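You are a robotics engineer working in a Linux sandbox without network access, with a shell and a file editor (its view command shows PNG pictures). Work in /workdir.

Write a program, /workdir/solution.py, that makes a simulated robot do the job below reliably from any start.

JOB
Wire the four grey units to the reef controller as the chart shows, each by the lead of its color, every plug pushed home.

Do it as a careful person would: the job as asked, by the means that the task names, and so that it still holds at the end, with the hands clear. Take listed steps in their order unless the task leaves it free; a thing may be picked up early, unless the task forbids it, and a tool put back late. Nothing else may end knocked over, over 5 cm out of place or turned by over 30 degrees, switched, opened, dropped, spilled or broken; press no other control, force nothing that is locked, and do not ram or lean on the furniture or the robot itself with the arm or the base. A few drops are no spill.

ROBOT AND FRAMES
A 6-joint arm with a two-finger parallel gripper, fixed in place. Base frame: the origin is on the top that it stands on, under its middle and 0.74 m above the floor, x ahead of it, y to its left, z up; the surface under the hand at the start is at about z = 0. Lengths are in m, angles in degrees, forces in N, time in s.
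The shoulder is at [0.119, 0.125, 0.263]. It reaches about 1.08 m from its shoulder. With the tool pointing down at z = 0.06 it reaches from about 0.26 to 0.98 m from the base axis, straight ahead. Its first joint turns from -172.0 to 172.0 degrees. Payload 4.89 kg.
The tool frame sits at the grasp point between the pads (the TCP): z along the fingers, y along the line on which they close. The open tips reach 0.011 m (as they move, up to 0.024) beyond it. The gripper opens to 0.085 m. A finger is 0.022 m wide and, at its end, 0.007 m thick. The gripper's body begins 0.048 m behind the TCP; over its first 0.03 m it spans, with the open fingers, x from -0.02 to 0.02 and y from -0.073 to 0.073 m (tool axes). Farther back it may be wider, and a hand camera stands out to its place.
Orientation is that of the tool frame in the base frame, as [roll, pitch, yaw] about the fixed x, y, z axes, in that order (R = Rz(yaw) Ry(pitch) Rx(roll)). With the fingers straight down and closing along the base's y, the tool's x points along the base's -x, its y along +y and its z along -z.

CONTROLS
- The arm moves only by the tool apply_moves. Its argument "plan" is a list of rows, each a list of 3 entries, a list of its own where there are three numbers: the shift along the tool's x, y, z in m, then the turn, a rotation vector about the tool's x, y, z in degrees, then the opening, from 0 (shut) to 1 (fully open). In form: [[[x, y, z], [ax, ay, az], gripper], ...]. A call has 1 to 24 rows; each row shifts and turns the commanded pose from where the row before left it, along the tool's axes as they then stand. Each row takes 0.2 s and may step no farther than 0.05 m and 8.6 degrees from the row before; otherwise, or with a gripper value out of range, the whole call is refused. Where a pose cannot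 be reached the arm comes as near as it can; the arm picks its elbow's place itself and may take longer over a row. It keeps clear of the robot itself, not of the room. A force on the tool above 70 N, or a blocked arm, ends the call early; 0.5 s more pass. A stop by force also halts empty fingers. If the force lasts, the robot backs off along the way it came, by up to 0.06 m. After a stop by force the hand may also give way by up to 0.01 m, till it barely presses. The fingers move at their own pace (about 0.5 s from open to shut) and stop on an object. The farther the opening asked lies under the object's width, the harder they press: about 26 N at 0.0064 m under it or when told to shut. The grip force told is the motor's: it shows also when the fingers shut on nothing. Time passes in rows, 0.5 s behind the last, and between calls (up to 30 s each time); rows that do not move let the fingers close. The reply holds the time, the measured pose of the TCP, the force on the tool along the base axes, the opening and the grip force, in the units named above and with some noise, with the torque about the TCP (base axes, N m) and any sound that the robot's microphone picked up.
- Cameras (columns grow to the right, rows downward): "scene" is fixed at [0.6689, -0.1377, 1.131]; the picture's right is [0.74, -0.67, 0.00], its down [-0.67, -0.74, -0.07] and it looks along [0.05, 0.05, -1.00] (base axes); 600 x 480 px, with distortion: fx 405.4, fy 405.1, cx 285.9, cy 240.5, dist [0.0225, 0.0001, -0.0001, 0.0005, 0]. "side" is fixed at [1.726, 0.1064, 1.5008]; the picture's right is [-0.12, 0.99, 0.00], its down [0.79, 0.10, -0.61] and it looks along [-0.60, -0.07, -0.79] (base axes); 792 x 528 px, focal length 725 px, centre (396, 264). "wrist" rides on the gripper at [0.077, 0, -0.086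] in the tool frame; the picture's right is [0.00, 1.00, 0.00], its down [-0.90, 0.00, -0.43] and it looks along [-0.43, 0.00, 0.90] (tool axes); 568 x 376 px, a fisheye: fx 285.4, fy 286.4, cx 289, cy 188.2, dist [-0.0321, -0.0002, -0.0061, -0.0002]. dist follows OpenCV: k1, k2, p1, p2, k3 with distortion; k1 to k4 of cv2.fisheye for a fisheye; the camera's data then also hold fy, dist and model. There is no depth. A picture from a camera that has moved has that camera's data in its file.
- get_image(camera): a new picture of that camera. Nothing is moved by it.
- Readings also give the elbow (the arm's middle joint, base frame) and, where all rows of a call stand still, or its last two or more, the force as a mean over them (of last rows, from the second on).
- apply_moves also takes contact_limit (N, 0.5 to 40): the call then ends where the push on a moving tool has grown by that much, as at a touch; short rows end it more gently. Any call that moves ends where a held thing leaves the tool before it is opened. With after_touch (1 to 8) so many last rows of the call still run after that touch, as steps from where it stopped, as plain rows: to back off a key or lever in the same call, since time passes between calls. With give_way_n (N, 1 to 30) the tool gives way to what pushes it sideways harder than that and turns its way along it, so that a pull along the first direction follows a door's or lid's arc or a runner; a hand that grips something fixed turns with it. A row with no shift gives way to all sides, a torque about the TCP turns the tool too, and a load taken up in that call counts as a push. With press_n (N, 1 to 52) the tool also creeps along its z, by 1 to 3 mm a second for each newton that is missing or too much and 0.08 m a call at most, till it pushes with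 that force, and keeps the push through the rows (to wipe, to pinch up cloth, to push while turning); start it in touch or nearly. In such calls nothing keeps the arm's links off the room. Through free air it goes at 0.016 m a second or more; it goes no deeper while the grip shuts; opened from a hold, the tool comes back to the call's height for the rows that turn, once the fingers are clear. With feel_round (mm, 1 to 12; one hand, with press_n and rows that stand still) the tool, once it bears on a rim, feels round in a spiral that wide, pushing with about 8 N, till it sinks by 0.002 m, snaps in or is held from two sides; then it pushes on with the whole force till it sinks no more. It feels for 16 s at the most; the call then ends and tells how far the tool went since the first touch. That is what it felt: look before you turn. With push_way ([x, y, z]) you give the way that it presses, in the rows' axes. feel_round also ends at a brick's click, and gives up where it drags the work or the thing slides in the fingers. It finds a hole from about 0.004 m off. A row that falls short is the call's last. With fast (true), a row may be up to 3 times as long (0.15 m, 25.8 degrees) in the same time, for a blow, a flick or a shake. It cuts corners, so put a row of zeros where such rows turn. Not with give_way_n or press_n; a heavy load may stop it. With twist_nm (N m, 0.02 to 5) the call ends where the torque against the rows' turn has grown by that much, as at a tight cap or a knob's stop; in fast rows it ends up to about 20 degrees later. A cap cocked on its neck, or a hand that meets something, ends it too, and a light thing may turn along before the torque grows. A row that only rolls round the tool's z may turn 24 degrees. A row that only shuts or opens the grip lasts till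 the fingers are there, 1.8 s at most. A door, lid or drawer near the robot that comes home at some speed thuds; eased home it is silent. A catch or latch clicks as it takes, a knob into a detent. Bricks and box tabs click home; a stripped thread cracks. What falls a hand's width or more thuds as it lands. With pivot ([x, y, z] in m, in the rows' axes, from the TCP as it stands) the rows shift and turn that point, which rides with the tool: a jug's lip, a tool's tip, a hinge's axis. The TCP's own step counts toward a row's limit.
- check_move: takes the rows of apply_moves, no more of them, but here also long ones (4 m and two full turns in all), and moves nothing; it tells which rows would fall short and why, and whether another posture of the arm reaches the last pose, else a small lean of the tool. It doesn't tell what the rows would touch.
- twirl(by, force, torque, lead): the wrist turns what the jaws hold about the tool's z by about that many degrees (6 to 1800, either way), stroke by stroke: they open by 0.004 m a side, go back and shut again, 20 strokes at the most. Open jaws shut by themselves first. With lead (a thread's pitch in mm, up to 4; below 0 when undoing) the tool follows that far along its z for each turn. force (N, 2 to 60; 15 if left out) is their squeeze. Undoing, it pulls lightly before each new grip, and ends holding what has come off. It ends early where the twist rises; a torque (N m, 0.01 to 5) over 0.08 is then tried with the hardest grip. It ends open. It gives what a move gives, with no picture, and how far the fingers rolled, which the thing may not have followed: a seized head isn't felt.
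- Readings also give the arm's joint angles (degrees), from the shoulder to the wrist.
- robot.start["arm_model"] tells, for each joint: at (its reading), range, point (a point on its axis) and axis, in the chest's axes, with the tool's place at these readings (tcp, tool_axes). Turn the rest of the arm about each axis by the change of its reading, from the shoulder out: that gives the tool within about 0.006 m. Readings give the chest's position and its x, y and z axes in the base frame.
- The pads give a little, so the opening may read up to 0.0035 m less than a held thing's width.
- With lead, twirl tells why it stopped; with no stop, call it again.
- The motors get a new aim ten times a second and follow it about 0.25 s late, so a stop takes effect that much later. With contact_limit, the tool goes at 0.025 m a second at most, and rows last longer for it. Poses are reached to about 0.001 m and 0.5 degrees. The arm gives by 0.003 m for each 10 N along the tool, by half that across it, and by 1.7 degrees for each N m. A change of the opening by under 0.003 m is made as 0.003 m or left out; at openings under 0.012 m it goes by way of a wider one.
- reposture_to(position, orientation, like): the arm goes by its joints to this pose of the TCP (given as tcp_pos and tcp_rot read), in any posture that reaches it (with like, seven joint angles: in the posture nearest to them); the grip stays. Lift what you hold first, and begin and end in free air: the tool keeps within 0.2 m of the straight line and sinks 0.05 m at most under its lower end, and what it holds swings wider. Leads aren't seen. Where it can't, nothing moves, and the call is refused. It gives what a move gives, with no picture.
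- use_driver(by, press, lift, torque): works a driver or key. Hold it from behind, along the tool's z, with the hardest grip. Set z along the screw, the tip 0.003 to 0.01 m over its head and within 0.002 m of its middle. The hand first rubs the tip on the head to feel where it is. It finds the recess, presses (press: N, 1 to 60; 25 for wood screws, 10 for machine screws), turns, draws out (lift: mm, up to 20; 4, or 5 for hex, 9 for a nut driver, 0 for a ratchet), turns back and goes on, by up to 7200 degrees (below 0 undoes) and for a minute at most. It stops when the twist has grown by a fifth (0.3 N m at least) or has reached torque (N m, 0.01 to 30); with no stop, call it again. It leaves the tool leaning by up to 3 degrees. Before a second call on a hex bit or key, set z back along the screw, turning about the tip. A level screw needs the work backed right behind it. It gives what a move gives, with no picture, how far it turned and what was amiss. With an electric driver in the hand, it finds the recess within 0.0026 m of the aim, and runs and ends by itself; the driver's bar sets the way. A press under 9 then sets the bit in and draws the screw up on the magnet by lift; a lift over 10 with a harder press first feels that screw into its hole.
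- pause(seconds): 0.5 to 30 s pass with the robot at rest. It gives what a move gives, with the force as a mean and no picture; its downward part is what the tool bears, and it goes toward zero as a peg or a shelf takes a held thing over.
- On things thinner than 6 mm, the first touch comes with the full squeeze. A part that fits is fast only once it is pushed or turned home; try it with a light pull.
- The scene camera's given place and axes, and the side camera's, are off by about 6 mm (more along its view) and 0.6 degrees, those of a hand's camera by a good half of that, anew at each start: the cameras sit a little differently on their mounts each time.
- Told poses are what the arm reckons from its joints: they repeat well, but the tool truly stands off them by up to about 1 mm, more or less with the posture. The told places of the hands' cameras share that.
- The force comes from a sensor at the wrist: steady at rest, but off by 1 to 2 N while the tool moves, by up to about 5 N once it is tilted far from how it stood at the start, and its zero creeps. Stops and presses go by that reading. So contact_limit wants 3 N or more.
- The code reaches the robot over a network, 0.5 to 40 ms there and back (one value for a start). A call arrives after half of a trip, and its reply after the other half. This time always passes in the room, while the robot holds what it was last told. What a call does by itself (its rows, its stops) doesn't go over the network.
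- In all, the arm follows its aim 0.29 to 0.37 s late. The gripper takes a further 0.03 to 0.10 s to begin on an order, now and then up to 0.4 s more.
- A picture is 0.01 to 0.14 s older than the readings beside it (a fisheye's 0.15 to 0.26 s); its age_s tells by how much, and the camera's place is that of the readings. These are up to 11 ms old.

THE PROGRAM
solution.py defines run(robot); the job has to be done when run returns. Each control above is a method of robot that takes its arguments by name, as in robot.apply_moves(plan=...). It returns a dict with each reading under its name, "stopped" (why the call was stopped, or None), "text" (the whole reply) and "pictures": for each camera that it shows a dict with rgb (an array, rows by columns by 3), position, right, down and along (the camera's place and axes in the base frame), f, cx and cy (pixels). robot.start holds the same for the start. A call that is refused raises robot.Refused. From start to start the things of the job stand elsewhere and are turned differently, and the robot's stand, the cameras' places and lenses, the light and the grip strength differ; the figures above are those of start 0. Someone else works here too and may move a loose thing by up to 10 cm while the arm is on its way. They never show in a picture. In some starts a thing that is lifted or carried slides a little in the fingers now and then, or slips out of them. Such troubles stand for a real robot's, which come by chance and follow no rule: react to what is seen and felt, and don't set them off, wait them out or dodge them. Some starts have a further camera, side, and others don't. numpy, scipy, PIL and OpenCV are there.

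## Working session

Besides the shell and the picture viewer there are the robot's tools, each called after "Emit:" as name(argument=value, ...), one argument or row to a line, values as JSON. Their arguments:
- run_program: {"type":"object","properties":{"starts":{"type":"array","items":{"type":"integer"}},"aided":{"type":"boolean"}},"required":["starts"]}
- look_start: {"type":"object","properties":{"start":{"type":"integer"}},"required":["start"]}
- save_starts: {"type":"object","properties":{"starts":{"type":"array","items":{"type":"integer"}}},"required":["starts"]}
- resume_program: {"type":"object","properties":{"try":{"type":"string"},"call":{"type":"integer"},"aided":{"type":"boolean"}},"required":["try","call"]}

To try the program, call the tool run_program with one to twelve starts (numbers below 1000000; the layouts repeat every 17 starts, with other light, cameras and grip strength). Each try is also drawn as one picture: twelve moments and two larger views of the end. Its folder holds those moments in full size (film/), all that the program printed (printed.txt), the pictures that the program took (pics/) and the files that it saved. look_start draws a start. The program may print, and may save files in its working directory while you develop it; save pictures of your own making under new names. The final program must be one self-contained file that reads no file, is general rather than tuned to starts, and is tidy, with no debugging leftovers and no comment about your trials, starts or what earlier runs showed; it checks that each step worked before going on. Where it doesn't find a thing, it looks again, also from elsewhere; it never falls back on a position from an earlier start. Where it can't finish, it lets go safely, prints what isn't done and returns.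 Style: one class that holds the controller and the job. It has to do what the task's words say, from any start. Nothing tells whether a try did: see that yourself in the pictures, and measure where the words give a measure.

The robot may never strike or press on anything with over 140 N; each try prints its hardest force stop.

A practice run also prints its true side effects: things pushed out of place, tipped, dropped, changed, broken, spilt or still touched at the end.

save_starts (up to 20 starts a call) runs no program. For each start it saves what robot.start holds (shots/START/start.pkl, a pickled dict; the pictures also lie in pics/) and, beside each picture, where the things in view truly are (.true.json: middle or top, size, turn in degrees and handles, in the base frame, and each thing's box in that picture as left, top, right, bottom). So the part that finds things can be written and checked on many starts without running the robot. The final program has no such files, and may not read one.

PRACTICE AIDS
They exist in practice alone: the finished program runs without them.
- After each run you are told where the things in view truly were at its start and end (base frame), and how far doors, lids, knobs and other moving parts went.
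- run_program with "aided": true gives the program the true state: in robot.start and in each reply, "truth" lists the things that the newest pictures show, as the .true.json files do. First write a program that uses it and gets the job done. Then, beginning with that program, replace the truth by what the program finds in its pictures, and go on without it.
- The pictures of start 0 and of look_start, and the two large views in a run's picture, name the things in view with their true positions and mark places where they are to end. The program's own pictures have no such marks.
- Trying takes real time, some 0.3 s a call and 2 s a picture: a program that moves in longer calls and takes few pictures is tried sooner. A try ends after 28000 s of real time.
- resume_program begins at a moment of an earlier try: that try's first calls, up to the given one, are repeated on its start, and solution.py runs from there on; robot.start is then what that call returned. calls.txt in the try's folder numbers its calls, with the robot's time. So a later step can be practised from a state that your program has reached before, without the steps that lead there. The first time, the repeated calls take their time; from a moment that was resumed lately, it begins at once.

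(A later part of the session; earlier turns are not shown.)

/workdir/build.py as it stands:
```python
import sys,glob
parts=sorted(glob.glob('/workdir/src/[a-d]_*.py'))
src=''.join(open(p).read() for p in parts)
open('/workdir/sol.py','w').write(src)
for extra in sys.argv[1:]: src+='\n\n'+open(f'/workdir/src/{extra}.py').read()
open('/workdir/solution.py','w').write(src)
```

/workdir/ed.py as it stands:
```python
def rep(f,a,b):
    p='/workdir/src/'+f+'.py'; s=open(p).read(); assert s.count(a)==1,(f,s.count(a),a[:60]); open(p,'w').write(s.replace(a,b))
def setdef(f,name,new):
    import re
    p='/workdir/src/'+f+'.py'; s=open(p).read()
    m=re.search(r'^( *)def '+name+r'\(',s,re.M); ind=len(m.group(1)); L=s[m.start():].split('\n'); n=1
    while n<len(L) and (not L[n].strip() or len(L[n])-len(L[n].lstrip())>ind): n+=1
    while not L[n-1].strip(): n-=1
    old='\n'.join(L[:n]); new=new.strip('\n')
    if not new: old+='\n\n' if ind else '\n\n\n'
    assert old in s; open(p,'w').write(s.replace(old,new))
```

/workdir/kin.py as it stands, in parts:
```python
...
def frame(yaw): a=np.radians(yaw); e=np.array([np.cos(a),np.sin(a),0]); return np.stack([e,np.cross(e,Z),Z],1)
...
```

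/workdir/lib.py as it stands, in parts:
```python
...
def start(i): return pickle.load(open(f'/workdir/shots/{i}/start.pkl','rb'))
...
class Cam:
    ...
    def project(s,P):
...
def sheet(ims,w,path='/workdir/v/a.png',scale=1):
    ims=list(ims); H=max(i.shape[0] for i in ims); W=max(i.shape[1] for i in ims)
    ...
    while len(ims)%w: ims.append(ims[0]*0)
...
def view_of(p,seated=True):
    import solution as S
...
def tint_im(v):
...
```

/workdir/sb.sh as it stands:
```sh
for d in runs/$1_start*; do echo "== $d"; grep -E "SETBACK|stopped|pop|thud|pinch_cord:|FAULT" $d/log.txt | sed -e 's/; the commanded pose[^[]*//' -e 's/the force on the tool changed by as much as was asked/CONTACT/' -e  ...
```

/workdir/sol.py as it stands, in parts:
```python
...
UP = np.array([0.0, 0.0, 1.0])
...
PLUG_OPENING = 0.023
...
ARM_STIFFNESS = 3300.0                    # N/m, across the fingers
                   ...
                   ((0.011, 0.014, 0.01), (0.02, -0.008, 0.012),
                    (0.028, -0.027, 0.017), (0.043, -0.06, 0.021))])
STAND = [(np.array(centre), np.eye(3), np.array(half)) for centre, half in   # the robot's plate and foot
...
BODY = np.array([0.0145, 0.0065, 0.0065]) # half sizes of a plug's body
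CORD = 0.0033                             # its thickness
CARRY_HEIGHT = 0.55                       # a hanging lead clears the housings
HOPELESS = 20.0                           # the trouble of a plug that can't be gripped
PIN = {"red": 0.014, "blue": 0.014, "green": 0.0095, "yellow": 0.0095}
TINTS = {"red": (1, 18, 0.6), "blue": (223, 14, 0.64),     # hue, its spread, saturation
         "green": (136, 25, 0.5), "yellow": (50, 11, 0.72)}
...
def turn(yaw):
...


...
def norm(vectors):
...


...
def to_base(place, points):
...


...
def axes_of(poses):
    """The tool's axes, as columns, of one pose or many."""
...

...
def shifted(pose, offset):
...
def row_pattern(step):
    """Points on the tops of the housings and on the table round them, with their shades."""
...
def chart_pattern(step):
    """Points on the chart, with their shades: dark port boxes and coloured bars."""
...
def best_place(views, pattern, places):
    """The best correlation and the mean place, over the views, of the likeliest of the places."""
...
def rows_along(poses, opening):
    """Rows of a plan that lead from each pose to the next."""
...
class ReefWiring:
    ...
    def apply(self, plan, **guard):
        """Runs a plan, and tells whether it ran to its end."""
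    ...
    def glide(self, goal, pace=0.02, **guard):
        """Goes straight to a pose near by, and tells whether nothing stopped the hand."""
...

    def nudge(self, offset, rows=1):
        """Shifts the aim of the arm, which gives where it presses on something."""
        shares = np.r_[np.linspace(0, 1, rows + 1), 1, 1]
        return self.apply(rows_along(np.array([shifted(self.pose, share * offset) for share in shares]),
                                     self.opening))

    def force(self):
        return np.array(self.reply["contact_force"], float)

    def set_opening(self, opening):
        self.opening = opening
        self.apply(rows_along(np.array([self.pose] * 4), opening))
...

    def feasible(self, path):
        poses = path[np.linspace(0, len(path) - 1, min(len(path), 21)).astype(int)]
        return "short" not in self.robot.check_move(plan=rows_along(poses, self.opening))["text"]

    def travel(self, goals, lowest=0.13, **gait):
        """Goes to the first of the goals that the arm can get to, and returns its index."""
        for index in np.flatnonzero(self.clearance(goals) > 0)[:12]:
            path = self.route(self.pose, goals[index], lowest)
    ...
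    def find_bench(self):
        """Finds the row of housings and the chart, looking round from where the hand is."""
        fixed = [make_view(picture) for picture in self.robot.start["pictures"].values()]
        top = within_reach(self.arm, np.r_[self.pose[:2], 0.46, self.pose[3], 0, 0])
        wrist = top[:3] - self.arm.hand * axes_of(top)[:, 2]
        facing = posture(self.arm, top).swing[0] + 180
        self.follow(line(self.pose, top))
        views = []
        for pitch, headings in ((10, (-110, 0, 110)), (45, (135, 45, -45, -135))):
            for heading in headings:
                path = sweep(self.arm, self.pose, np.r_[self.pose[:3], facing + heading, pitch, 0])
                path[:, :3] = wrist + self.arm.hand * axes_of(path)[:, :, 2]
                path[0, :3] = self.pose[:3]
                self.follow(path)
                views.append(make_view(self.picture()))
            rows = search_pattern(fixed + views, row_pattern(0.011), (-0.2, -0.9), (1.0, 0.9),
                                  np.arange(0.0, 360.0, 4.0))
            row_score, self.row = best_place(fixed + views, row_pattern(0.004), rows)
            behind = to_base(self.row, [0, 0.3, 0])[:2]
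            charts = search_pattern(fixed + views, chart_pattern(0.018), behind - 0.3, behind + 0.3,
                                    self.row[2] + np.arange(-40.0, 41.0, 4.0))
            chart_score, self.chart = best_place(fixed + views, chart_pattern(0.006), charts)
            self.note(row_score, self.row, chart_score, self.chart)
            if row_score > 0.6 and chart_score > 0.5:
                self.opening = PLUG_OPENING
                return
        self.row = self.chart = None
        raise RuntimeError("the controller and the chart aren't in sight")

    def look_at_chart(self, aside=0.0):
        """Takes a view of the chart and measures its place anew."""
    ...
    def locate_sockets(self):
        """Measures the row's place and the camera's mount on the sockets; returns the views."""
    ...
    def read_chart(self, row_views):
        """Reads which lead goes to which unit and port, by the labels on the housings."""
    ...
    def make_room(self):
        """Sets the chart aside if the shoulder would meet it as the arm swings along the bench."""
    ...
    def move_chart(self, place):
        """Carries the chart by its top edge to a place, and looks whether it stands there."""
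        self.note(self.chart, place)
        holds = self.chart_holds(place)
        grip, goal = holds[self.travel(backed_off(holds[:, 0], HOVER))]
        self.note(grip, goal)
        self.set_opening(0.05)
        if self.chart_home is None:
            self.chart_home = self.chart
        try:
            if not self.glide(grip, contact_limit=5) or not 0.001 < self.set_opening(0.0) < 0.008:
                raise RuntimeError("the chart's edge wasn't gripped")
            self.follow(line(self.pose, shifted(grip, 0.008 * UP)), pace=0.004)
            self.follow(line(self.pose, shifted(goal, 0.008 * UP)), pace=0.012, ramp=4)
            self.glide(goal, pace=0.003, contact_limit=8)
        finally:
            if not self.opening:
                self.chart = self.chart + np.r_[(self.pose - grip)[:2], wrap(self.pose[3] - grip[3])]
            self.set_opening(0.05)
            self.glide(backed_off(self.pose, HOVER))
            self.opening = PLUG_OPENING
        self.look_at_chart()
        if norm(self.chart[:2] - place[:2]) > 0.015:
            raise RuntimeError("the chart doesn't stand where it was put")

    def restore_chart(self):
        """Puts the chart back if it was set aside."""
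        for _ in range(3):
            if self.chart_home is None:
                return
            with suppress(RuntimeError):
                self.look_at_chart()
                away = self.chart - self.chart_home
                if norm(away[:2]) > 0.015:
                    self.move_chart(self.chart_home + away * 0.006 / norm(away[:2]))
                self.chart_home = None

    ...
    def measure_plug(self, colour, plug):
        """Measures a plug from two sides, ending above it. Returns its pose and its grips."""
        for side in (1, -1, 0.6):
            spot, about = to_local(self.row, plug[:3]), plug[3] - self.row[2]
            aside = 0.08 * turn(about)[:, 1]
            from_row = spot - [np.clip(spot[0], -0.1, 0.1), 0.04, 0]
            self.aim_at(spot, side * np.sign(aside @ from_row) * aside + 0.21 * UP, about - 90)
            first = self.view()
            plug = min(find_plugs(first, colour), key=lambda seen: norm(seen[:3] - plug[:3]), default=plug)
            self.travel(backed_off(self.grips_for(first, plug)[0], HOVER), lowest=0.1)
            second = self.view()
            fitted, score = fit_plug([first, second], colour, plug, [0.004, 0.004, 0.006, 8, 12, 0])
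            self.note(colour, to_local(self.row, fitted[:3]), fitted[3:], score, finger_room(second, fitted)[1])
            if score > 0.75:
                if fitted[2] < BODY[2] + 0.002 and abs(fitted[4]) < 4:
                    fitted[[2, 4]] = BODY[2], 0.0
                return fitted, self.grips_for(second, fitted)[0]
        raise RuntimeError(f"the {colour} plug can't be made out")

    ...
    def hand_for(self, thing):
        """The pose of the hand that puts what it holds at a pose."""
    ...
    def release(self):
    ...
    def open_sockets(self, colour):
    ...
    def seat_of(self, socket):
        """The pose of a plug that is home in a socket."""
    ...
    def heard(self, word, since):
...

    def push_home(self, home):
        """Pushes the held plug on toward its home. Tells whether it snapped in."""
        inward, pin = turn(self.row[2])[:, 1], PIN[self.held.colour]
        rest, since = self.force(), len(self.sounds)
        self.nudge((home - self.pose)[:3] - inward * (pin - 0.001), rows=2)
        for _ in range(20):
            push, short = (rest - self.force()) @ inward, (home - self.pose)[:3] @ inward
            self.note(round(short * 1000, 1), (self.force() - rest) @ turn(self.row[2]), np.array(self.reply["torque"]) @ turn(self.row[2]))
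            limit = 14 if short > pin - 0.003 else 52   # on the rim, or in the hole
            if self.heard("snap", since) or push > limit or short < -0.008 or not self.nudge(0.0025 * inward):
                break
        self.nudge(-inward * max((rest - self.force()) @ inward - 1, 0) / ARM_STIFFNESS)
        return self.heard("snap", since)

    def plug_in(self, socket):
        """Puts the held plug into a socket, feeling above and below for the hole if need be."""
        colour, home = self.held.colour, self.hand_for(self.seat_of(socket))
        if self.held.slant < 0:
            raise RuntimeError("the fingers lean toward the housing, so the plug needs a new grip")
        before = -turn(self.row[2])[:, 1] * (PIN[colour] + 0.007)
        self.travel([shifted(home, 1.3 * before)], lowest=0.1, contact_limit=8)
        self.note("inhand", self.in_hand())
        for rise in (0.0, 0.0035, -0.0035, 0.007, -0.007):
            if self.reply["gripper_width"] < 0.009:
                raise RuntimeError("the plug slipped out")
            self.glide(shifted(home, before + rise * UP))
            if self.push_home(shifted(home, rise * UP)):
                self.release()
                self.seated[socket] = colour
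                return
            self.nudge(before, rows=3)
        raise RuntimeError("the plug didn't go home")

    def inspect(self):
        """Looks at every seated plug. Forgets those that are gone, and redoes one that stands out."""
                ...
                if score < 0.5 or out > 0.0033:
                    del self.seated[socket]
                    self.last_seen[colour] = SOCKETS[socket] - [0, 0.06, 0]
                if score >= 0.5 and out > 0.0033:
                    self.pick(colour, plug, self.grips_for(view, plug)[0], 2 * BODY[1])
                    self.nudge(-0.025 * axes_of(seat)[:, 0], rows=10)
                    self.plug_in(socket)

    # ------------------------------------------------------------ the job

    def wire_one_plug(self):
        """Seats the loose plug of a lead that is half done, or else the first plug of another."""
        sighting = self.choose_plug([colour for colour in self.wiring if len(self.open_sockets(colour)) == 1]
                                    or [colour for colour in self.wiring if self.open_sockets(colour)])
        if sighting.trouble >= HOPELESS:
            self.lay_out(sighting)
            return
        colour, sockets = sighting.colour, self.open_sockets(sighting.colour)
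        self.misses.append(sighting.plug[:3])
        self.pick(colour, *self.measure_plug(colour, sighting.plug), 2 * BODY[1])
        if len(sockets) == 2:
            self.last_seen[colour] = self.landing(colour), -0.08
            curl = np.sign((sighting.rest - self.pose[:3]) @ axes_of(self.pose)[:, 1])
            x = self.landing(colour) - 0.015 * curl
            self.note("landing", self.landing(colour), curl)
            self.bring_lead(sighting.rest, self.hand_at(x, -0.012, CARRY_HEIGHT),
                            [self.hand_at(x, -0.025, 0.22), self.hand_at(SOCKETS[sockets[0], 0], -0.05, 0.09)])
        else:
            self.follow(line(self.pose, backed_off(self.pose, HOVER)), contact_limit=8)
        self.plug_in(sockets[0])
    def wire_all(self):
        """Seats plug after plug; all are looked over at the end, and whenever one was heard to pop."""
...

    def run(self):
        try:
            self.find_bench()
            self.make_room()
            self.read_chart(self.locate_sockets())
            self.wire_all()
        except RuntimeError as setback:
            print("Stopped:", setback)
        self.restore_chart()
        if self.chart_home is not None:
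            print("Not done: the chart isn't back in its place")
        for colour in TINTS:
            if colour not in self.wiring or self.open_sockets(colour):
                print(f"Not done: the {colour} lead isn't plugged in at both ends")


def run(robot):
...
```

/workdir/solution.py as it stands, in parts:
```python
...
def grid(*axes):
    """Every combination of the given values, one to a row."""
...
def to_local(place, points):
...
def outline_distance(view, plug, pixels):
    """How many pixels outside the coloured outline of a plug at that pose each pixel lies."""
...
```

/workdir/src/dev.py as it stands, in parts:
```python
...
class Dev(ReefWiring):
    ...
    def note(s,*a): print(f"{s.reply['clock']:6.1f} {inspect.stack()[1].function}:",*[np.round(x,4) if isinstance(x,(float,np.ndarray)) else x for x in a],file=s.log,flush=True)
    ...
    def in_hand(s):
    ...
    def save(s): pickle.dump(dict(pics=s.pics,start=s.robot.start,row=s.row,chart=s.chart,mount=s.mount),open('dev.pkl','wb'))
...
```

```bash
cd /workdir && cat > e1.py <<'EOF'
from ed import *
setdef('d_1move','nudge','''
    def nudge(self, offset, rows=1):
        """Shifts the aim of the arm, which gives where it presses on something."""
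        return self.work(np.outer(np.arange(1, rows + 1) / rows, np.r_[offset, 0, 0, 0]))

    def work(self, changes, pivot=(0, 0, 0)):
        """Changes the aim of the arm, from where it is now, turning about a point of the tool frame."""
        poses = self.pose + np.vstack([np.zeros(6), changes, changes[-1], changes[-1]])
        poses[:, :3] -= (axes_of(poses) - axes_of(self.pose)) @ pivot
        return self.apply(rows_along(poses, self.opening))
''')
setdef('d_1move','feasible','''
    def feasible(self, path):
        poses = path[np.linspace(0, len(path) - 1, min(len(path), 21)).astype(int)]
        with suppress(self.robot.Refused):
            return "short" not in self.robot.check_move(plan=rows_along(poses, self.opening))["text"]
        return False
''')
setdef('d_3job','push_home','''
    def push_home(self, home):
        """Pushes the held plug on, wiggling it where it sticks. Tells whether it snapped in."""
        right, inward, _ = turn(self.row[2]).T
        pin = PIN[self.held.colour]
        tip = self.held.middle + (BODY[0] + pin - 0.005) * inward @ axes_of(home)
        wiggle = [np.sin(angle) * np.r_[0.0022 * right, 1, 0, 0] - np.cos(angle) * np.r_[0.003 * UP, 0, -2, 0]
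                  for angle in np.linspace(0, 2 * np.pi, 7)] + [np.zeros(6)]
        rest, since, was_short = self.force(), len(self.sounds), np.inf
        going = self.nudge((home - self.pose)[:3] - inward * (pin - 0.001), rows=2)
        for _ in range(24):
            force, short = self.force() - rest, (home - self.pose)[:3] @ inward
            push, in_hole = -force @ inward, short < pin - 0.002
            self.note(round(short * 1000, 1), (force @ turn(self.row[2])).round(1))
            if not going or self.heard("snap", since) or push > (46 if in_hole else 16) or short < -0.007:
                break
            step = np.r_[0.002 * inward + in_hole * 0.4 * (force + push * inward) / ARM_STIFFNESS, 0, 0, 0]
            stuck, was_short = push > 5 and was_short - short < 0.0012, short
            going = self.work(step + (wiggle if stuck else wiggle[-1:]), tip)
        self.nudge(-inward * max((rest - self.force()) @ inward - 1, 0) / ARM_STIFFNESS)
        return self.heard("snap", since)
''')
setdef('d_3job','plug_in','''
    def plug_in(self, socket):
        """Puts the held plug into a socket, feeling above and below for the hole if need be."""
        colour, home = self.held.colour, self.hand_for(self.seat_of(socket) + DROOP)
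        if self.held.slant < 0:
            raise RuntimeError("the fingers lean toward the housing, so the plug needs a new grip")
        before = -turn(self.row[2])[:, 1] * (PIN[colour] + 0.007)
        self.travel([shifted(home, 1.3 * before)], lowest=0.1, contact_limit=8)
        self.note("inhand", self.in_hand())
        for rise in (0.0, 0.0045, -0.0035):
            if self.reply["gripper_width"] < 0.009:
                raise RuntimeError("the plug slipped out")
            self.glide(shifted(home, before + rise * UP))
            if self.push_home(shifted(home, rise * UP)):
                self.release()
                self.seated[socket] = colour
                return
            self.nudge(1.3 * before, rows=4)
        raise RuntimeError("the plug didn't go home")
''')
rep('a_head','''CARRY_HEIGHT = 0.55 ''','''DROOP = np.array([0, 0, -0.0007, 0, 1.5, 0])  # makes up for the way a plug tilts in the fingers
CARRY_HEIGHT = 0.55 ''')
rep('a_head','(0.028, -0.027, 0.017)','(0.034, -0.029, 0.017)')
rep('d_3job','''                if fitted[2] < BODY[2] + 0.002 and abs(fitted[4]) < 4:
                    fitted[[2, 4]] = BODY[2], 0.0
''','''                fitted[4] *= abs(fitted[4]) > 5
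                resting = BODY[2] + 0.0003 + 0.0105 * abs(axes_of(fitted)[2, 0])
                if fitted[2] < resting + 0.0035:
                    fitted[2] = resting
''')
EOF
python e1.py && python build.py dev full && python t23.py
```

```text
start11 red true-est [ 0.4 -0.1 -0.4] z 0.007 0.0074 tilt 0.0 1.2 | inhand [0.4, -0.3, -0.4, -5.0]
start11 green true-est [0.7 0.1 0.2] z 0.008 0.0078 tilt 0.0 0.2 | inhand [0.2, 0.1, -1.7, -7.0]
start14 blue true-est [ 1.4  0.9 -0.7] z 0.007 0.007699999999999999 tilt 0.0 0.1 | inhand [1.4, -0.5, 0.7, -6.0]
start14 red true-est [6.  0.6 0.2] z 0.007 0.006799999999999999 tilt 0.0 -0.7 | inhand [6.1, 0.6, 0.4, -3.0]
start14 green true-est [ 1.  -0.8  0.5] z 0.007 0.006499999999999999 tilt 0.0 2.2 | inhand [2.2, -0.6, 1.6, 0.0]
start15 blue true-est [ 1.2  0.2 -1.6] z 0.007 0.0086 tilt 1.0 -0.8 | inhand [1.1, -0.2, 2.2, 0.0]
start15 red true-est [1.5 0.5 0.4] z 0.007 0.0066 tilt 0.0 0.6 | inhand [1.8, -0.0, 0.6, -6.0]
start16 red true-est [ 4.8  0.4 -0.1] z 0.007 0.0071 tilt 0.0 -0.9 | inhand [4.7, 0.0, 0.8, 0.0]
start16 green true-est [0.1 0.3 0.4] z 0.007 0.0066 tilt 0.0 0.4 | inhand [0.4, -0.4, 0.4, -9.0]
start16 green true-est [ 0.8  0.5 -0.5] z 0.008 0.0085 tilt 6.0 -5.0 | inhand [0.3, -0.6, 0.3, 1.0]
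start2 yellow true-est [ 0.1  0.2 -2.2] z 0.007 0.0092 tilt 0.0 -0.6 | inhand [0.2, 0.1, 2.7, -1.0]
start3 blue true-est [ 0.2  1.2 -2.1] z 0.0094 0.0115 tilt 16.0 -13.7 | inhand [0.9, -0.2, 2.0, 3.0]
start3 red true-est [4.7 1.  1.4] z 0.007 0.0056 tilt 0.0 0.5 | inhand [4.6, 0.1, 0.9, 0.0]
start3 green true-est [ 0.5  0.6 -0.1] z 0.009 0.0091 tilt 10.0 -9.5 | inhand [-0.6, 0.5, 0.9, 1.0]
start3 green true-est [-0.2  0.6 -1.8] z 0.009 0.0108 tilt 5.0 -4.5 | inhand [-0.1, -0.3, 2.2, 1.0]
start4 blue true-est [ 1.1 -0.  -0.7] z 0.007 0.0077 tilt 0.0 4.4 | inhand [-0.1, 0.1, 1.7, 2.0]
start4 blue true-est [ 0.2  0.1 -1.1] z 0.0085 0.0096 tilt 14.0 -12.0 | inhand [1.2, 0.6, 1.8, 1.0]
start4 green true-est [ 0.9  0.7 -1.9] z 0.007 0.0089 tilt 0.0 2.0 | inhand [-0.4, 0.3, 1.8, 3.0]
start5 yellow true-est [ 0.8 -0.   0.8] z 0.007 0.0062 tilt 0.0 1.4 | inhand [1.0, -0.1, 0.2, -6.0]
start5 green true-est [ 0.7  0.7 -1.1] z 0.008 0.0091 tilt 4.0 -1.8 | inhand [0.2, 0.4, 1.4, 2.0]
start8 red true-est [ 4.9  0.  -0.4] z 0.007 0.0074 tilt 0.0 -0.9 | inhand [5.5, 0.6, 0.6, -9.0]
start8 red true-est [1.4 0.5 0.2] z 0.0078 0.0076 tilt 7.0 -6.4 | inhand [0.8, 0.5, -0.9, 0.0]
start9 yellow true-est [ 0.1 -0.3 -1.9] z 0.007 0.0089 tilt 0.0 1.3 | inhand [0.0, -0.1, 2.2, 1.0]
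start9 green true-est [-0.  -0.1 -2.6] z 0.0089 0.0115 tilt -12.0 10.9 | inhand [-1.2, -0.1, 1.7, -1.0]
start9 red true-est [ 4.3  0.3 -0.8] z 0.007 0.0078 tilt 0.0 -0.6 | inhand [4.0, -0.9, 0.3, 0.0]
```

```bash
cd /workdir && cat > e2.py <<'EOF'
from ed import *
rep('a_head','''DROOP = np.array([0, 0, -0.0007, 0, 1.5, 0])  # makes up for the way a plug tilts in the fingers
''','')
rep('d_3job',' + DROOP)',')')
rep('d_3job','(0.0, 0.0045, -0.0035)','(-0.0008, -0.005, 0.0035)')
EOF
python e2.py; python build.py dev full; cat > t24.py <<'EOF'
from solution import *
import lib,pickle
R=pickle.load(open('meas14.pkl','rb')); ims=[]
for r in R:
    e=(r['true'][:3]-r['est'][:3])@turn(r['est'][3])*1000
    if e[0]>3:
        print(r['run'],r['c'],to_local(r['a']['row'],r['true'][:3]),r['true'][3]-r['est'][3],e)
        for k in 'ab':
            v=lib.view_of(r[k]); im=v.rgb.copy(); c=project(v,r['true'][:3]).astype(int)
            px=grid(np.arange(-50,50),np.arange(-50,50))+c
            for im in (v.rgb.copy(),lib.tint_im(v)):
                im=cv2.resize(np.pad(im,((60,60),(60,60),(0,0)))[c[1]+10:c[1]+110,c[0]+10:c[0]+110],None,fx=2.5,fy=2.5)
                d=cv2.resize(outline_distance(v,r['est'],px).reshape(100,100).T,None,fx=2.5,fy=2.5)
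                im[np.abs(d)<0.2]=255; ims.append(im)
lib.sheet(ims[:12],4)
EOF
python t24.py
```

```text
runs/014_start14 red [-0.221  -0.0573  0.007 ] -180.1513 [5.9792 0.5601 0.2   ]
runs/014_start16 red [-0.1844 -0.0756  0.007 ] -179.7789 [ 4.7695  0.3985 -0.1   ]
runs/014_start3 red [-0.1766 -0.0776  0.007 ] -179.6064 [4.7395 0.9779 1.4   ]
runs/014_start8 red [-0.1767 -0.0756  0.007 ] -179.47039999999998 [ 4.8893  0.0232 -0.4   ]
runs/014_start9 red [-0.1829 -0.0746  0.007 ] -180.0013 [ 4.3265  0.2527 -0.8   ]
```

View /workdir/v/a.png

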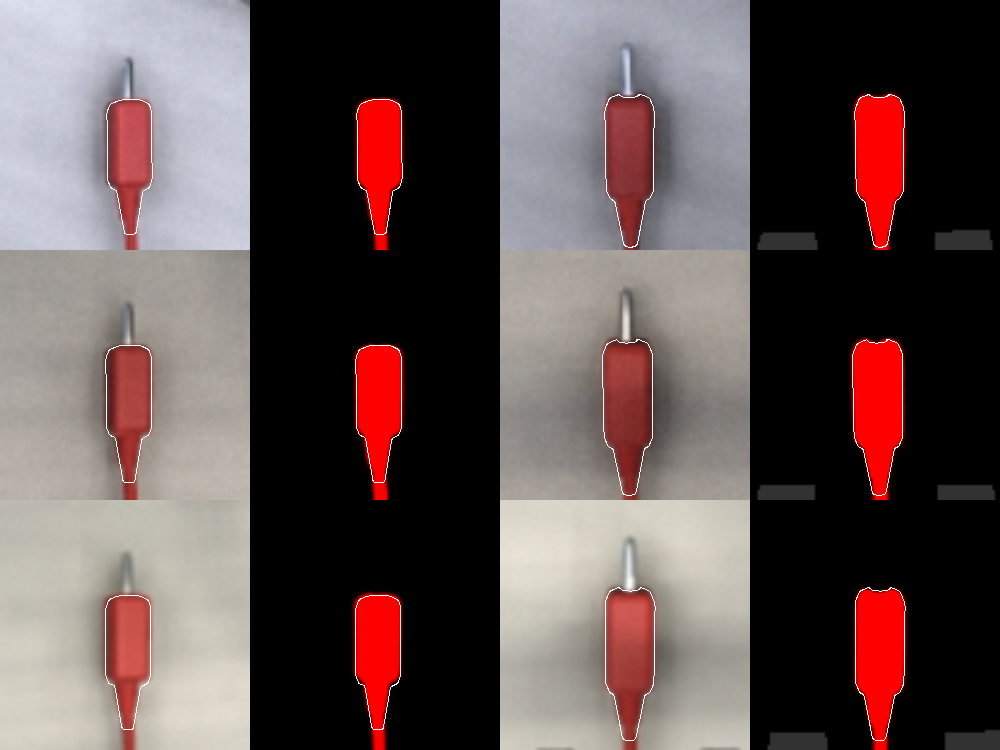

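```bash
cd /workdir && cat > e3.py <<'EOF'
from ed import *
rep('d_2setup','''            row_score, self.row = best_place(fixed + views, row_pattern(0.004), rows)
            behind = to_base(self.row, [0, 0.3, 0])[:2]''','''            row_score, row = best_place(fixed + views, row_pattern(0.004), rows)
            behind = to_base(row, [0, 0.3, 0])[:2]''')
rep('d_2setup','''                                    self.row[2] + np.arange(-40.0, 41.0, 4.0))
            chart_score, self.chart = best_place(fixed + views, chart_pattern(0.006), charts)
            self.note(row_score, self.row, chart_score, self.chart)
            if row_score > 0.6 and chart_score > 0.5:
                self.opening = PLUG_OPENING
                return
        self.row = self.chart = None
''','''                                    row[2] + np.arange(-40.0, 41.0, 4.0))
            chart_score, chart = best_place(fixed + views, chart_pattern(0.006), charts)
            self.note(row_score, row, chart_score, chart)
            if row_score > 0.6 and chart_score > 0.5:
                self.row, self.chart, self.opening = row, chart, PLUG_OPENING
                return
''')
rep('d_2setup','''        if self.chart_home is None:
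            self.chart_home = self.chart
        try:
            if not self.glide(grip, contact_limit=5) or not 0.001 < self.set_opening(0.0) < 0.008:
                raise RuntimeError("the chart's edge wasn't gripped")
''','''        try:
            if not self.glide(grip, contact_limit=5) or not 0.001 < self.set_opening(0.0) < 0.008:
                raise RuntimeError("the chart's edge wasn't gripped")
            if self.chart_home is None:
                self.chart_home = self.chart
''')
setdef('d_2setup','restore_chart','''
    def restore_chart(self):
        """Puts the chart back where it stood before it was set aside."""
        self.look_at_chart()
        away = self.chart - self.chart_home
        if norm(away[:2]) > 0.015:
            self.move_chart(self.chart_home + away * 0.006 / norm(away[:2]))
''')
rep('d_3job','''    # ------------------------------------------------------------ the job
''','''    # ------------------------------------------------------------ the job

    def insist(self, step):
        """Runs a step, up to three times if it fails."""
        for _ in range(2):
            with suppress(RuntimeError):
                return step()
        return step()

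    def prepare(self):
        self.find_bench()
        self.make_room()
        self.read_chart(self.locate_sockets())
''')
setdef('d_3job','run','''
    def run(self):
        try:
            self.insist(self.prepare)
            self.wire_all()
        except RuntimeError as setback:
            print("Stopped:", setback)
        try:
            if self.chart_home is not None:
                self.insist(self.restore_chart)
        except RuntimeError as setback:
            print("Not done: the chart isn't back in its place:", setback)
        for colour in TINTS:
            if colour not in self.wiring or self.open_sockets(colour):
                print(f"Not done: the {colour} lead isn't plugged in at both ends")
''')
EOF
python e3.py; cat > src/fault.py <<'EOF'
class Faulty(Dev):
    def __init__(s,robot):
        super().__init__(robot); s.rng=np.random.default_rng(int(abs(robot.start['tcp_pos'][0])*1e4)+SEED); s.left=dict(QUOTA); s.carries=0
    def due(s,kind,p):
        if s.left.get(kind,0)>0 and s.rng.random()<p:
            s.left[kind]-=1; s.note('FAULT',kind,to_local(s.row,s.pose[:3]).round(2)); return True
    def drop(s):
        s.set_opening(0.03); s.set_opening(0.0); raise RuntimeError('injected drop')
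    def follow(s,path,pace=0.045,ramp=2,**g):
        if s.held and len(path)>4 and s.due('drop' if ramp==6 else 'lowdrop',0.12):
            super().follow(path[:s.rng.integers(3,len(path))],pace,ramp,**g); s.drop()
        super().follow(path,pace,ramp,**g)
    def choose_plug(s,colours):
        r=super().choose_plug(colours)
        if s.due('hopeless%d'%len(s.open_sockets(r.colour)),0.35): r.trouble=HOPELESS
        return r
    def push_home(s,home):
        if s.due('half',0.2):
            s.nudge((home-s.pose)[:3]-turn(s.row[2])[:,1]*0.004,rows=4); s.nudge(-0.001*turn(s.row[2])[:,1]); return True
        return super().push_home(home)
SEED=0
QUOTA=dict(hopeless1=1,hopeless2=1,half=1)
def run(robot):
    j=Faulty(robot)
    try: j.run()
    except Exception: traceback.print_exc()
    j.note('END',j.seated); j.save()
EOF
python build.py dev fault; python -c "import solution"; tail -25 sol.py
```

```text
                    if len(self.seated) == len(SOCKETS):
                        return
                self.wire_one_plug()
            except RuntimeError as setback:
                self.note("SETBACK", setback)
                self.lay_down()

    def run(self):
        try:
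            self.insist(self.prepare)
            self.wire_all()
        except RuntimeError as setback:
            print("Stopped:", setback)
        try:
            if self.chart_home is not None:
                self.insist(self.restore_chart)
        except RuntimeError as setback:
            print("Not done: the chart isn't back in its place:", setback)
        for colour in TINTS:
            if colour not in self.wiring or self.open_sockets(colour):
                print(f"Not done: the {colour} lead isn't plugged in at both ends")


def run(robot):
    ReefWiring(robot).run()
```

Emit:
run_program(
  starts=[21,23,24,25,26,27],
  aided=true,
)

```text
start 21: the program ran to its end; ended at 541 s after 341 calls; force stops 0; side effects: none; picture: runs/017_start21/film.png
truly, at the start (base frame, m): red control lead middle [0.424, -0.738, 0.003]; red plug middle [0.286, -0.783, 0.007], turned 79.0 degrees; red plug middle [0.312, -0.645, 0.007], turned 79.0 degrees; blue control lead middle [0.327, 0.018, 0.003]; blue plug middle [0.241, -0.056, 0.007], turned 117.0 degrees; blue plug middle [0.217, -0.008, 0.007], turned 117.0 degrees; green control lead middle [0.299, -0.663, 0.003]; green plug middle [0.211, -0.646, 0.007], turned 92.0 degrees; green plug middle [0.21, -0.592, 0.007], turned 92.0 degrees; yellow control lead middle [0.558, 0.091, 0.003]; yellow plug middle [0.472, -0.023, 0.007], turned 114.0 degrees; yellow plug middle [0.416, 0.105, 0.007], turned 114.0 degrees; wiring chart middle [0.206, -0.334, 0.133], turned 78.0 degrees
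truly, at the end (base frame, m): red control lead middle [0.583, -0.455, 0.017]; red plug middle [0.462, -0.558, 0.042], turned 90.0 degrees; red plug middle [0.463, -0.361, 0.042], turned 90.0 degrees; blue control lead middle [0.558, -0.376, 0.021]; blue plug middle [0.462, -0.478, 0.042], turned 90.0 degrees; blue plug middle [0.462, -0.277, 0.042], turned 90.0 degrees; green control lead middle [0.554, -0.316, 0.024]; green plug middle [0.465, -0.403, 0.041], turned 91.0 degrees; green plug middle [0.466, -0.202, 0.042], turned 90.0 degrees; yellow control lead middle [0.584, -0.218, 0.016]; yellow plug middle [0.466, -0.319, 0.041], turned 90.0 degrees; yellow plug middle [0.465, -0.122, 0.042], turned 90.0 degrees; wiring chart middle [0.202, -0.334, 0.133], turned 77.0 degrees

start 23: the program ran to its end; ended at 590 s after 364 calls; force stops 0; side effects: none; picture: runs/017_start23/film.png
truly, at the start (base frame, m): red control lead middle [0.922, -0.164, 0.003]; red plug middle [0.84, -0.283, 0.007], turned 116.0 degrees; red plug middle [0.778, -0.158, 0.007], turned 116.0 degrees; blue control lead middle [0.315, 0.346, 0.003]; blue plug middle [0.254, 0.251, 0.007], turned 134.0 degrees; blue plug middle [0.217, 0.29, 0.007], turned 134.0 degrees; green control lead middle [0.837, -0.242, 0.003]; green plug middle [0.752, -0.315, 0.007], turned 114.0 degrees; green plug middle [0.73, -0.266, 0.007], turned 114.0 degrees; yellow control lead middle [0.342, 0.326, 0.003]; yellow plug middle [0.26, 0.205, 0.007], turned 114.0 degrees; yellow plug middle [0.205, 0.333, 0.007], turned 113.0 degrees
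truly, at the end (base frame, m): red control lead middle [0.732, 0.091, 0.017]; red plug middle [0.722, -0.067, 0.042], turned 135.0 degrees; red plug middle [0.582, 0.071, 0.042], turned 135.0 degrees; blue control lead middle [0.649, 0.115, 0.022]; blue plug middle [0.523, 0.131, 0.042], turned 134.0 degrees; blue plug middle [0.666, -0.01, 0.042], turned 136.0 degrees; green control lead middle [0.607, 0.182, 0.021]; green plug middle [0.613, 0.043, 0.042], turned 135.0 degrees; green plug middle [0.471, 0.185, 0.042], turned 134.0 degrees; yellow control lead middle [0.563, 0.26, 0.017]; yellow plug middle [0.554, 0.103, 0.042], turned 135.0 degrees; yellow plug middle [0.415, 0.242, 0.042], turned 135.0 degrees

start 24: the program ran to its end; ended at 594 s after 359 calls; force stops 0; side effects: none; picture: runs/017_start24/film.png
truly, at the start (base frame, m): red control lead middle [0.538, -0.77, 0.003]; red plug middle [0.413, -0.843, 0.007], turned 91.0 degrees; red plug middle [0.41, -0.703, 0.007], turned 91.0 degrees; blue control lead middle [0.449, 0.009, 0.003]; blue plug middle [0.336, 0.02, 0.007], turned 71.0 degrees; blue plug middle [0.354, 0.071, 0.007], turned 71.0 degrees; green control lead middle [0.313, -0.712, 0.003]; green plug middle [0.205, -0.684, 0.007], turned 61.0 degrees; green plug middle [0.232, -0.637, 0.007], turned 61.0 degrees; yellow control lead middle [0.572, 0.021, 0.003]; yellow plug middle [0.443, -0.041, 0.007], turned 87.0 degrees; yellow plug middle [0.452, 0.098, 0.007], turned 87.0 degrees; wiring chart middle [0.178, -0.375, 0.133], turned 97.0 degrees
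truly, at the end (base frame, m): red control lead middle [0.582, -0.455, 0.016]; red plug middle [0.463, -0.558, 0.042], turned 90.0 degrees; red plug middle [0.463, -0.361, 0.042], turned 90.0 degrees; blue control lead middle [0.559, -0.376, 0.022]; blue plug middle [0.464, -0.478, 0.042], turned 90.0 degrees; blue plug middle [0.462, -0.277, 0.042], turned 90.0 degrees; green control lead middle [0.559, -0.302, 0.024]; green plug middle [0.464, -0.403, 0.042], turned 91.0 degrees; green plug middle [0.464, -0.202, 0.042], turned 90.0 degrees; yellow control lead middle [0.582, -0.208, 0.018]; yellow plug middle [0.465, -0.122, 0.041], turned -90.0 degrees; yellow plug middle [0.465, -0.319, 0.041], turned 90.0 degrees; wiring chart middle [0.178, -0.375, 0.133], turned 97.0 degrees

start 25: the program ran to its end; ended at 654 s after 382 calls; force stops 0; side effects: none; picture: runs/017_start25/film.png
truly, at the start (base frame, m): red control lead middle [0.887, 0.51, 0.003]; red plug middle [0.965, 0.387, 0.007], turned -176.0 degrees; red plug middle [0.825, 0.378, 0.007], turned -176.0 degrees; blue control lead middle [0.128, 0.279, 0.003]; blue plug middle [0.216, 0.207, 0.007], turned -143.0 degrees; blue plug middle [0.173, 0.175, 0.007], turned -143.0 degrees; green control lead middle [0.842, 0.268, 0.003]; green plug middle [0.922, 0.192, 0.007], turned -148.0 degrees; green plug middle [0.876, 0.163, 0.007], turned -148.0 degrees; yellow control lead middle [0.143, 0.541, 0.003]; yellow plug middle [0.222, 0.422, 0.007], turned -176.0 degrees; yellow plug middle [0.082, 0.412, 0.007], turned -176.0 degrees; wiring chart middle [0.543, 0.102, 0.133], turned 173.0 degrees
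truly, at the end (base frame, m): red control lead middle [0.664, 0.584, 0.023]; red plug middle [0.559, 0.464, 0.042], turned -180.0 degrees; red plug middle [0.756, 0.463, 0.042], turned 0.0 degrees; blue control lead middle [0.575, 0.541, 0.023]; blue plug middle [0.475, 0.464, 0.042], turned 179.0 degrees; blue plug middle [0.675, 0.464, 0.042], turned -179.0 degrees; green control lead middle [0.501, 0.56, 0.022]; green plug middle [0.6, 0.466, 0.042], turned -179.0 degrees; green plug middle [0.4, 0.466, 0.042], turned 179.0 degrees; yellow control lead middle [0.415, 0.584, 0.016]; yellow plug middle [0.517, 0.466, 0.041], turned -180.0 degrees; yellow plug middle [0.32, 0.466, 0.042], turned 180.0 degrees

start 26: the program ran to its end; ended at 618 s after 371 calls; force stops 0; side effects: none; picture: runs/017_start26/film.png
truly, at the start (base frame, m): red control lead middle [0.42, -0.34, 0.003]; red plug middle [0.276, -0.322, 0.007], turned 54.0 degrees; red plug middle [0.358, -0.209, 0.007], turned 54.0 degrees; blue control lead middle [0.845, 0.262, 0.003]; blue plug middle [0.752, 0.327, 0.007], turned 43.0 degrees; blue plug middle [0.794, 0.363, 0.007], turned 44.0 degrees; green control lead middle [0.288, -0.293, 0.003]; green plug middle [0.199, -0.22, 0.007], turned 16.0 degrees; green plug middle [0.25, -0.205, 0.007], turned 16.0 degrees; yellow control lead middle [0.877, 0.208, 0.003]; yellow plug middle [0.742, 0.274, 0.007], turned 32.0 degrees; yellow plug middle [0.869, 0.344, 0.007], turned 41.0 degrees
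truly, at the end (base frame, m): red control lead middle [0.606, -0.181, 0.021]; red plug middle [0.602, -0.052, 0.042], turned 44.0 degrees; red plug middle [0.463, -0.191, 0.042], turned 45.0 degrees; blue control lead middle [0.646, -0.119, 0.023]; blue plug middle [0.661, 0.007, 0.042], turned 44.0 degrees; blue plug middle [0.519, -0.134, 0.042], turned 46.0 degrees; green control lead middle [0.705, -0.073, 0.04]; green plug middle [0.716, 0.059, 0.042], turned -57.0 degrees; green plug middle [0.574, -0.083, 0.042], turned 45.0 degrees; yellow control lead middle [0.786, -0.037, 0.015]; yellow plug middle [0.633, -0.024, 0.041], turned 45.0 degrees; yellow plug middle [0.773, 0.115, 0.041], turned 45.0 degrees; wiring chart middle [0.456, 0.258, 0.133], turned 34.0 degrees

start 27: the program ran to its end; ended at 563 s after 342 calls; force stops 0; side effects: none; picture: runs/017_start27/film.png
truly, at the start (base frame, m): red control lead middle [0.459, -0.745, 0.004]; red plug middle [0.32, -0.788, 0.007], turned 79.0 degrees; red plug middle [0.349, -0.651, 0.007], turned 77.0 degrees; blue control lead middle [0.497, -0.001, 0.004]; blue plug middle [0.387, 0.025, 0.007], turned 62.0 degrees; blue plug middle [0.412, 0.074, 0.007], turned 62.0 degrees; green control lead middle [0.392, -0.691, 0.003]; green plug middle [0.292, -0.741, 0.007], turned 103.0 degrees; green plug middle [0.281, -0.688, 0.007], turned 103.0 degrees; yellow control lead middle [0.429, 0.026, 0.003]; yellow plug middle [0.294, -0.02, 0.007], turned 80.0 degrees; yellow plug middle [0.318, 0.118, 0.007], turned 80.0 degrees; wiring chart middle [0.163, -0.442, 0.133], turned 94.0 degrees
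truly, at the end (base frame, m): red control lead middle [0.582, -0.454, 0.017]; red plug middle [0.462, -0.558, 0.042], turned 90.0 degrees; red plug middle [0.463, -0.361, 0.042], turned 90.0 degrees; blue control lead middle [0.558, -0.378, 0.02]; blue plug middle [0.462, -0.478, 0.042], turned 90.0 degrees; blue plug middle [0.463, -0.277, 0.042], turned 90.0 degrees; green control lead middle [0.56, -0.302, 0.022]; green plug middle [0.466, -0.403, 0.042], turned 91.0 degrees; green plug middle [0.465, -0.202, 0.042], turned 90.0 degrees; yellow control lead middle [0.582, -0.223, 0.019]; yellow plug middle [0.465, -0.122, 0.041], turned -90.0 degrees; yellow plug middle [0.465, -0.319, 0.042], turned -90.0 degrees; wiring chart middle [0.163, -0.442, 0.133], turned 94.0 degrees
```

```bash
cd /workdir && bash sb.sh 017 150; for d in runs/017_start*; do grep "inspect:" $d/log.txt | awk '{printf "%s:%.1f ",$3,$5}'; echo; cat $d/printed.txt; done
```

```text
== runs/017_start21
 107.7 due: FAULT half [ 0.02 -0.04 0.06]
 217.8 due: FAULT hopeless1 [-0.14 -0.17 0.19]
 223.2 pinch_cord: [-0.1346 -0.093 0.007 ] [-0.0802 -0.1304 0.0029] [-0.0812 -0.1297 0.0028]
== runs/017_start23
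 66.9 due: FAULT hopeless2 [0.32 0.06 0.28]
 73.5 pinch_cord: [0.3927 0.0902 0.0067] [0.391 0.0192 0.003 ] [0.3912 0.0196 0.0027]
 173.7 due: FAULT hopeless1 [-0.14 -0.17 0.19]
 179.8 pinch_cord: [-0.0963 -0.0959 0.0069] [-0.0327 -0.1088 0.0029] [-0.0348 -0.1095 0.0027]
 399.7 due: FAULT half [-0.06 -0.04 0.06]
== runs/017_start24
 69.5 due: FAULT hopeless2 [0.32 0.06 0.28]
 76.0 pinch_cord: [0.4095 0.0938 0.0067] [0.3888 0.0307 0.003 ] [0.3889 0.0314 0.0028]
 82.6 apply: stopped in row 13: CONTACT[] [ 0.4192 0.0486 0.0244 163.6007 0.2 0.2 ] [0.2, 0.5, 0.9]
 178.7 due: FAULT hopeless1 [-0.22 -0.17 0.19]
 183.7 pinch_cord: [-0.2144 -0.0795 0.0071] [-0.1778 -0.1307 0.003 ] [-0.1786 -0.1295 0.0028]
 202.8 apply: stopped in row 4: CONTACT[] [ 0.5501 -0.4983 0.0319 -100.1007 0.2 -0.2 ] [0.1, 0.0, 0.5]
 292.9 due: FAULT half [ 0.02 -0.04 0.06]
== runs/017_start25
 113.1 due: FAULT half [ 0.02 -0.04 0.06]
 231.7 due: FAULT hopeless1 [-0.11 -0.16 0.19]
 237.3 pinch_cord: [-0.0842 -0.0958 0.0069] [-0.0224 -0.1128 0.0029] [-0.0235 -0.112 0.0028]
 462.5 wire_all: SETBACK the fingers lean toward the housing, so the plug needs a new grip
== runs/017_start26
 115.2 due: FAULT half [ 0.02 -0.04 0.06]
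 164.6 due: FAULT hopeless2 [0.3 0.13 0.28]
 170.6 pinch_cord: [0.4079 0.1436 0.0065] [0.4058 0.0788 0.003 ] [0.4065 0.0826 0.0028]
 381.9 due: FAULT hopeless1 [-0.22 -0.17 0.19]
 386.5 pinch_cord: [-0.1883 -0.0803 0.0069] [-0.1752 -0.1498 0.003 ] [-0.1752 -0.1497 0.0028]
== runs/017_start27
 239.7 due: FAULT hopeless1 [ 0.22 -0.17 0.19]
 244.4 pinch_cord: [ 0.2079 -0.0846 0.0071] [ 0.1901 -0.1506 0.003 ] [ 0.1906 -0.1488 0.0028]
 294.4 due: FAULT half [ 0.22 -0.04 0.06]
1:0.3 0:0.4 4:6.0 5:0.1 3:0.6 2:0.5 7:1.1 6:1.4 
1:1.5 0:0.6 5:0.5 3:0.4 2:5.8 4:1.0 6:-0.3 7:-0.2 
0:2.0 1:2.0 3:1.5 4:6.3 5:0.5 2:0.6 7:0.9 6:0.7 
1:0.7 0:-0.4 4:6.1 5:0.1 2:-0.3 3:0.2 7:0.5 6:0.4 
1:-0.2 0:-0.2 4:4.8 5:-0.9 3:0.3 2:-0.5 7:0.6 6:-0.1 
1:0.8 0:0.9 5:1.0 4:0.9 3:1.3 2:1.6 7:5.5 6:0.6 
```

```bash
cd /workdir && sed -i 's/^QUOTA=.*/QUOTA=dict(drop=2,lowdrop=2)/; s/else .lowdrop.,0.12)/else "lowdrop",0.2)/' src/fault.py && python build.py dev fault && grep -n "lowdrop" solution.py
```

```text
1359:        if s.held and len(path)>4 and s.due('drop' if ramp==6 else "lowdrop",0.2):
1371:QUOTA=dict(drop=2,lowdrop=2)
```

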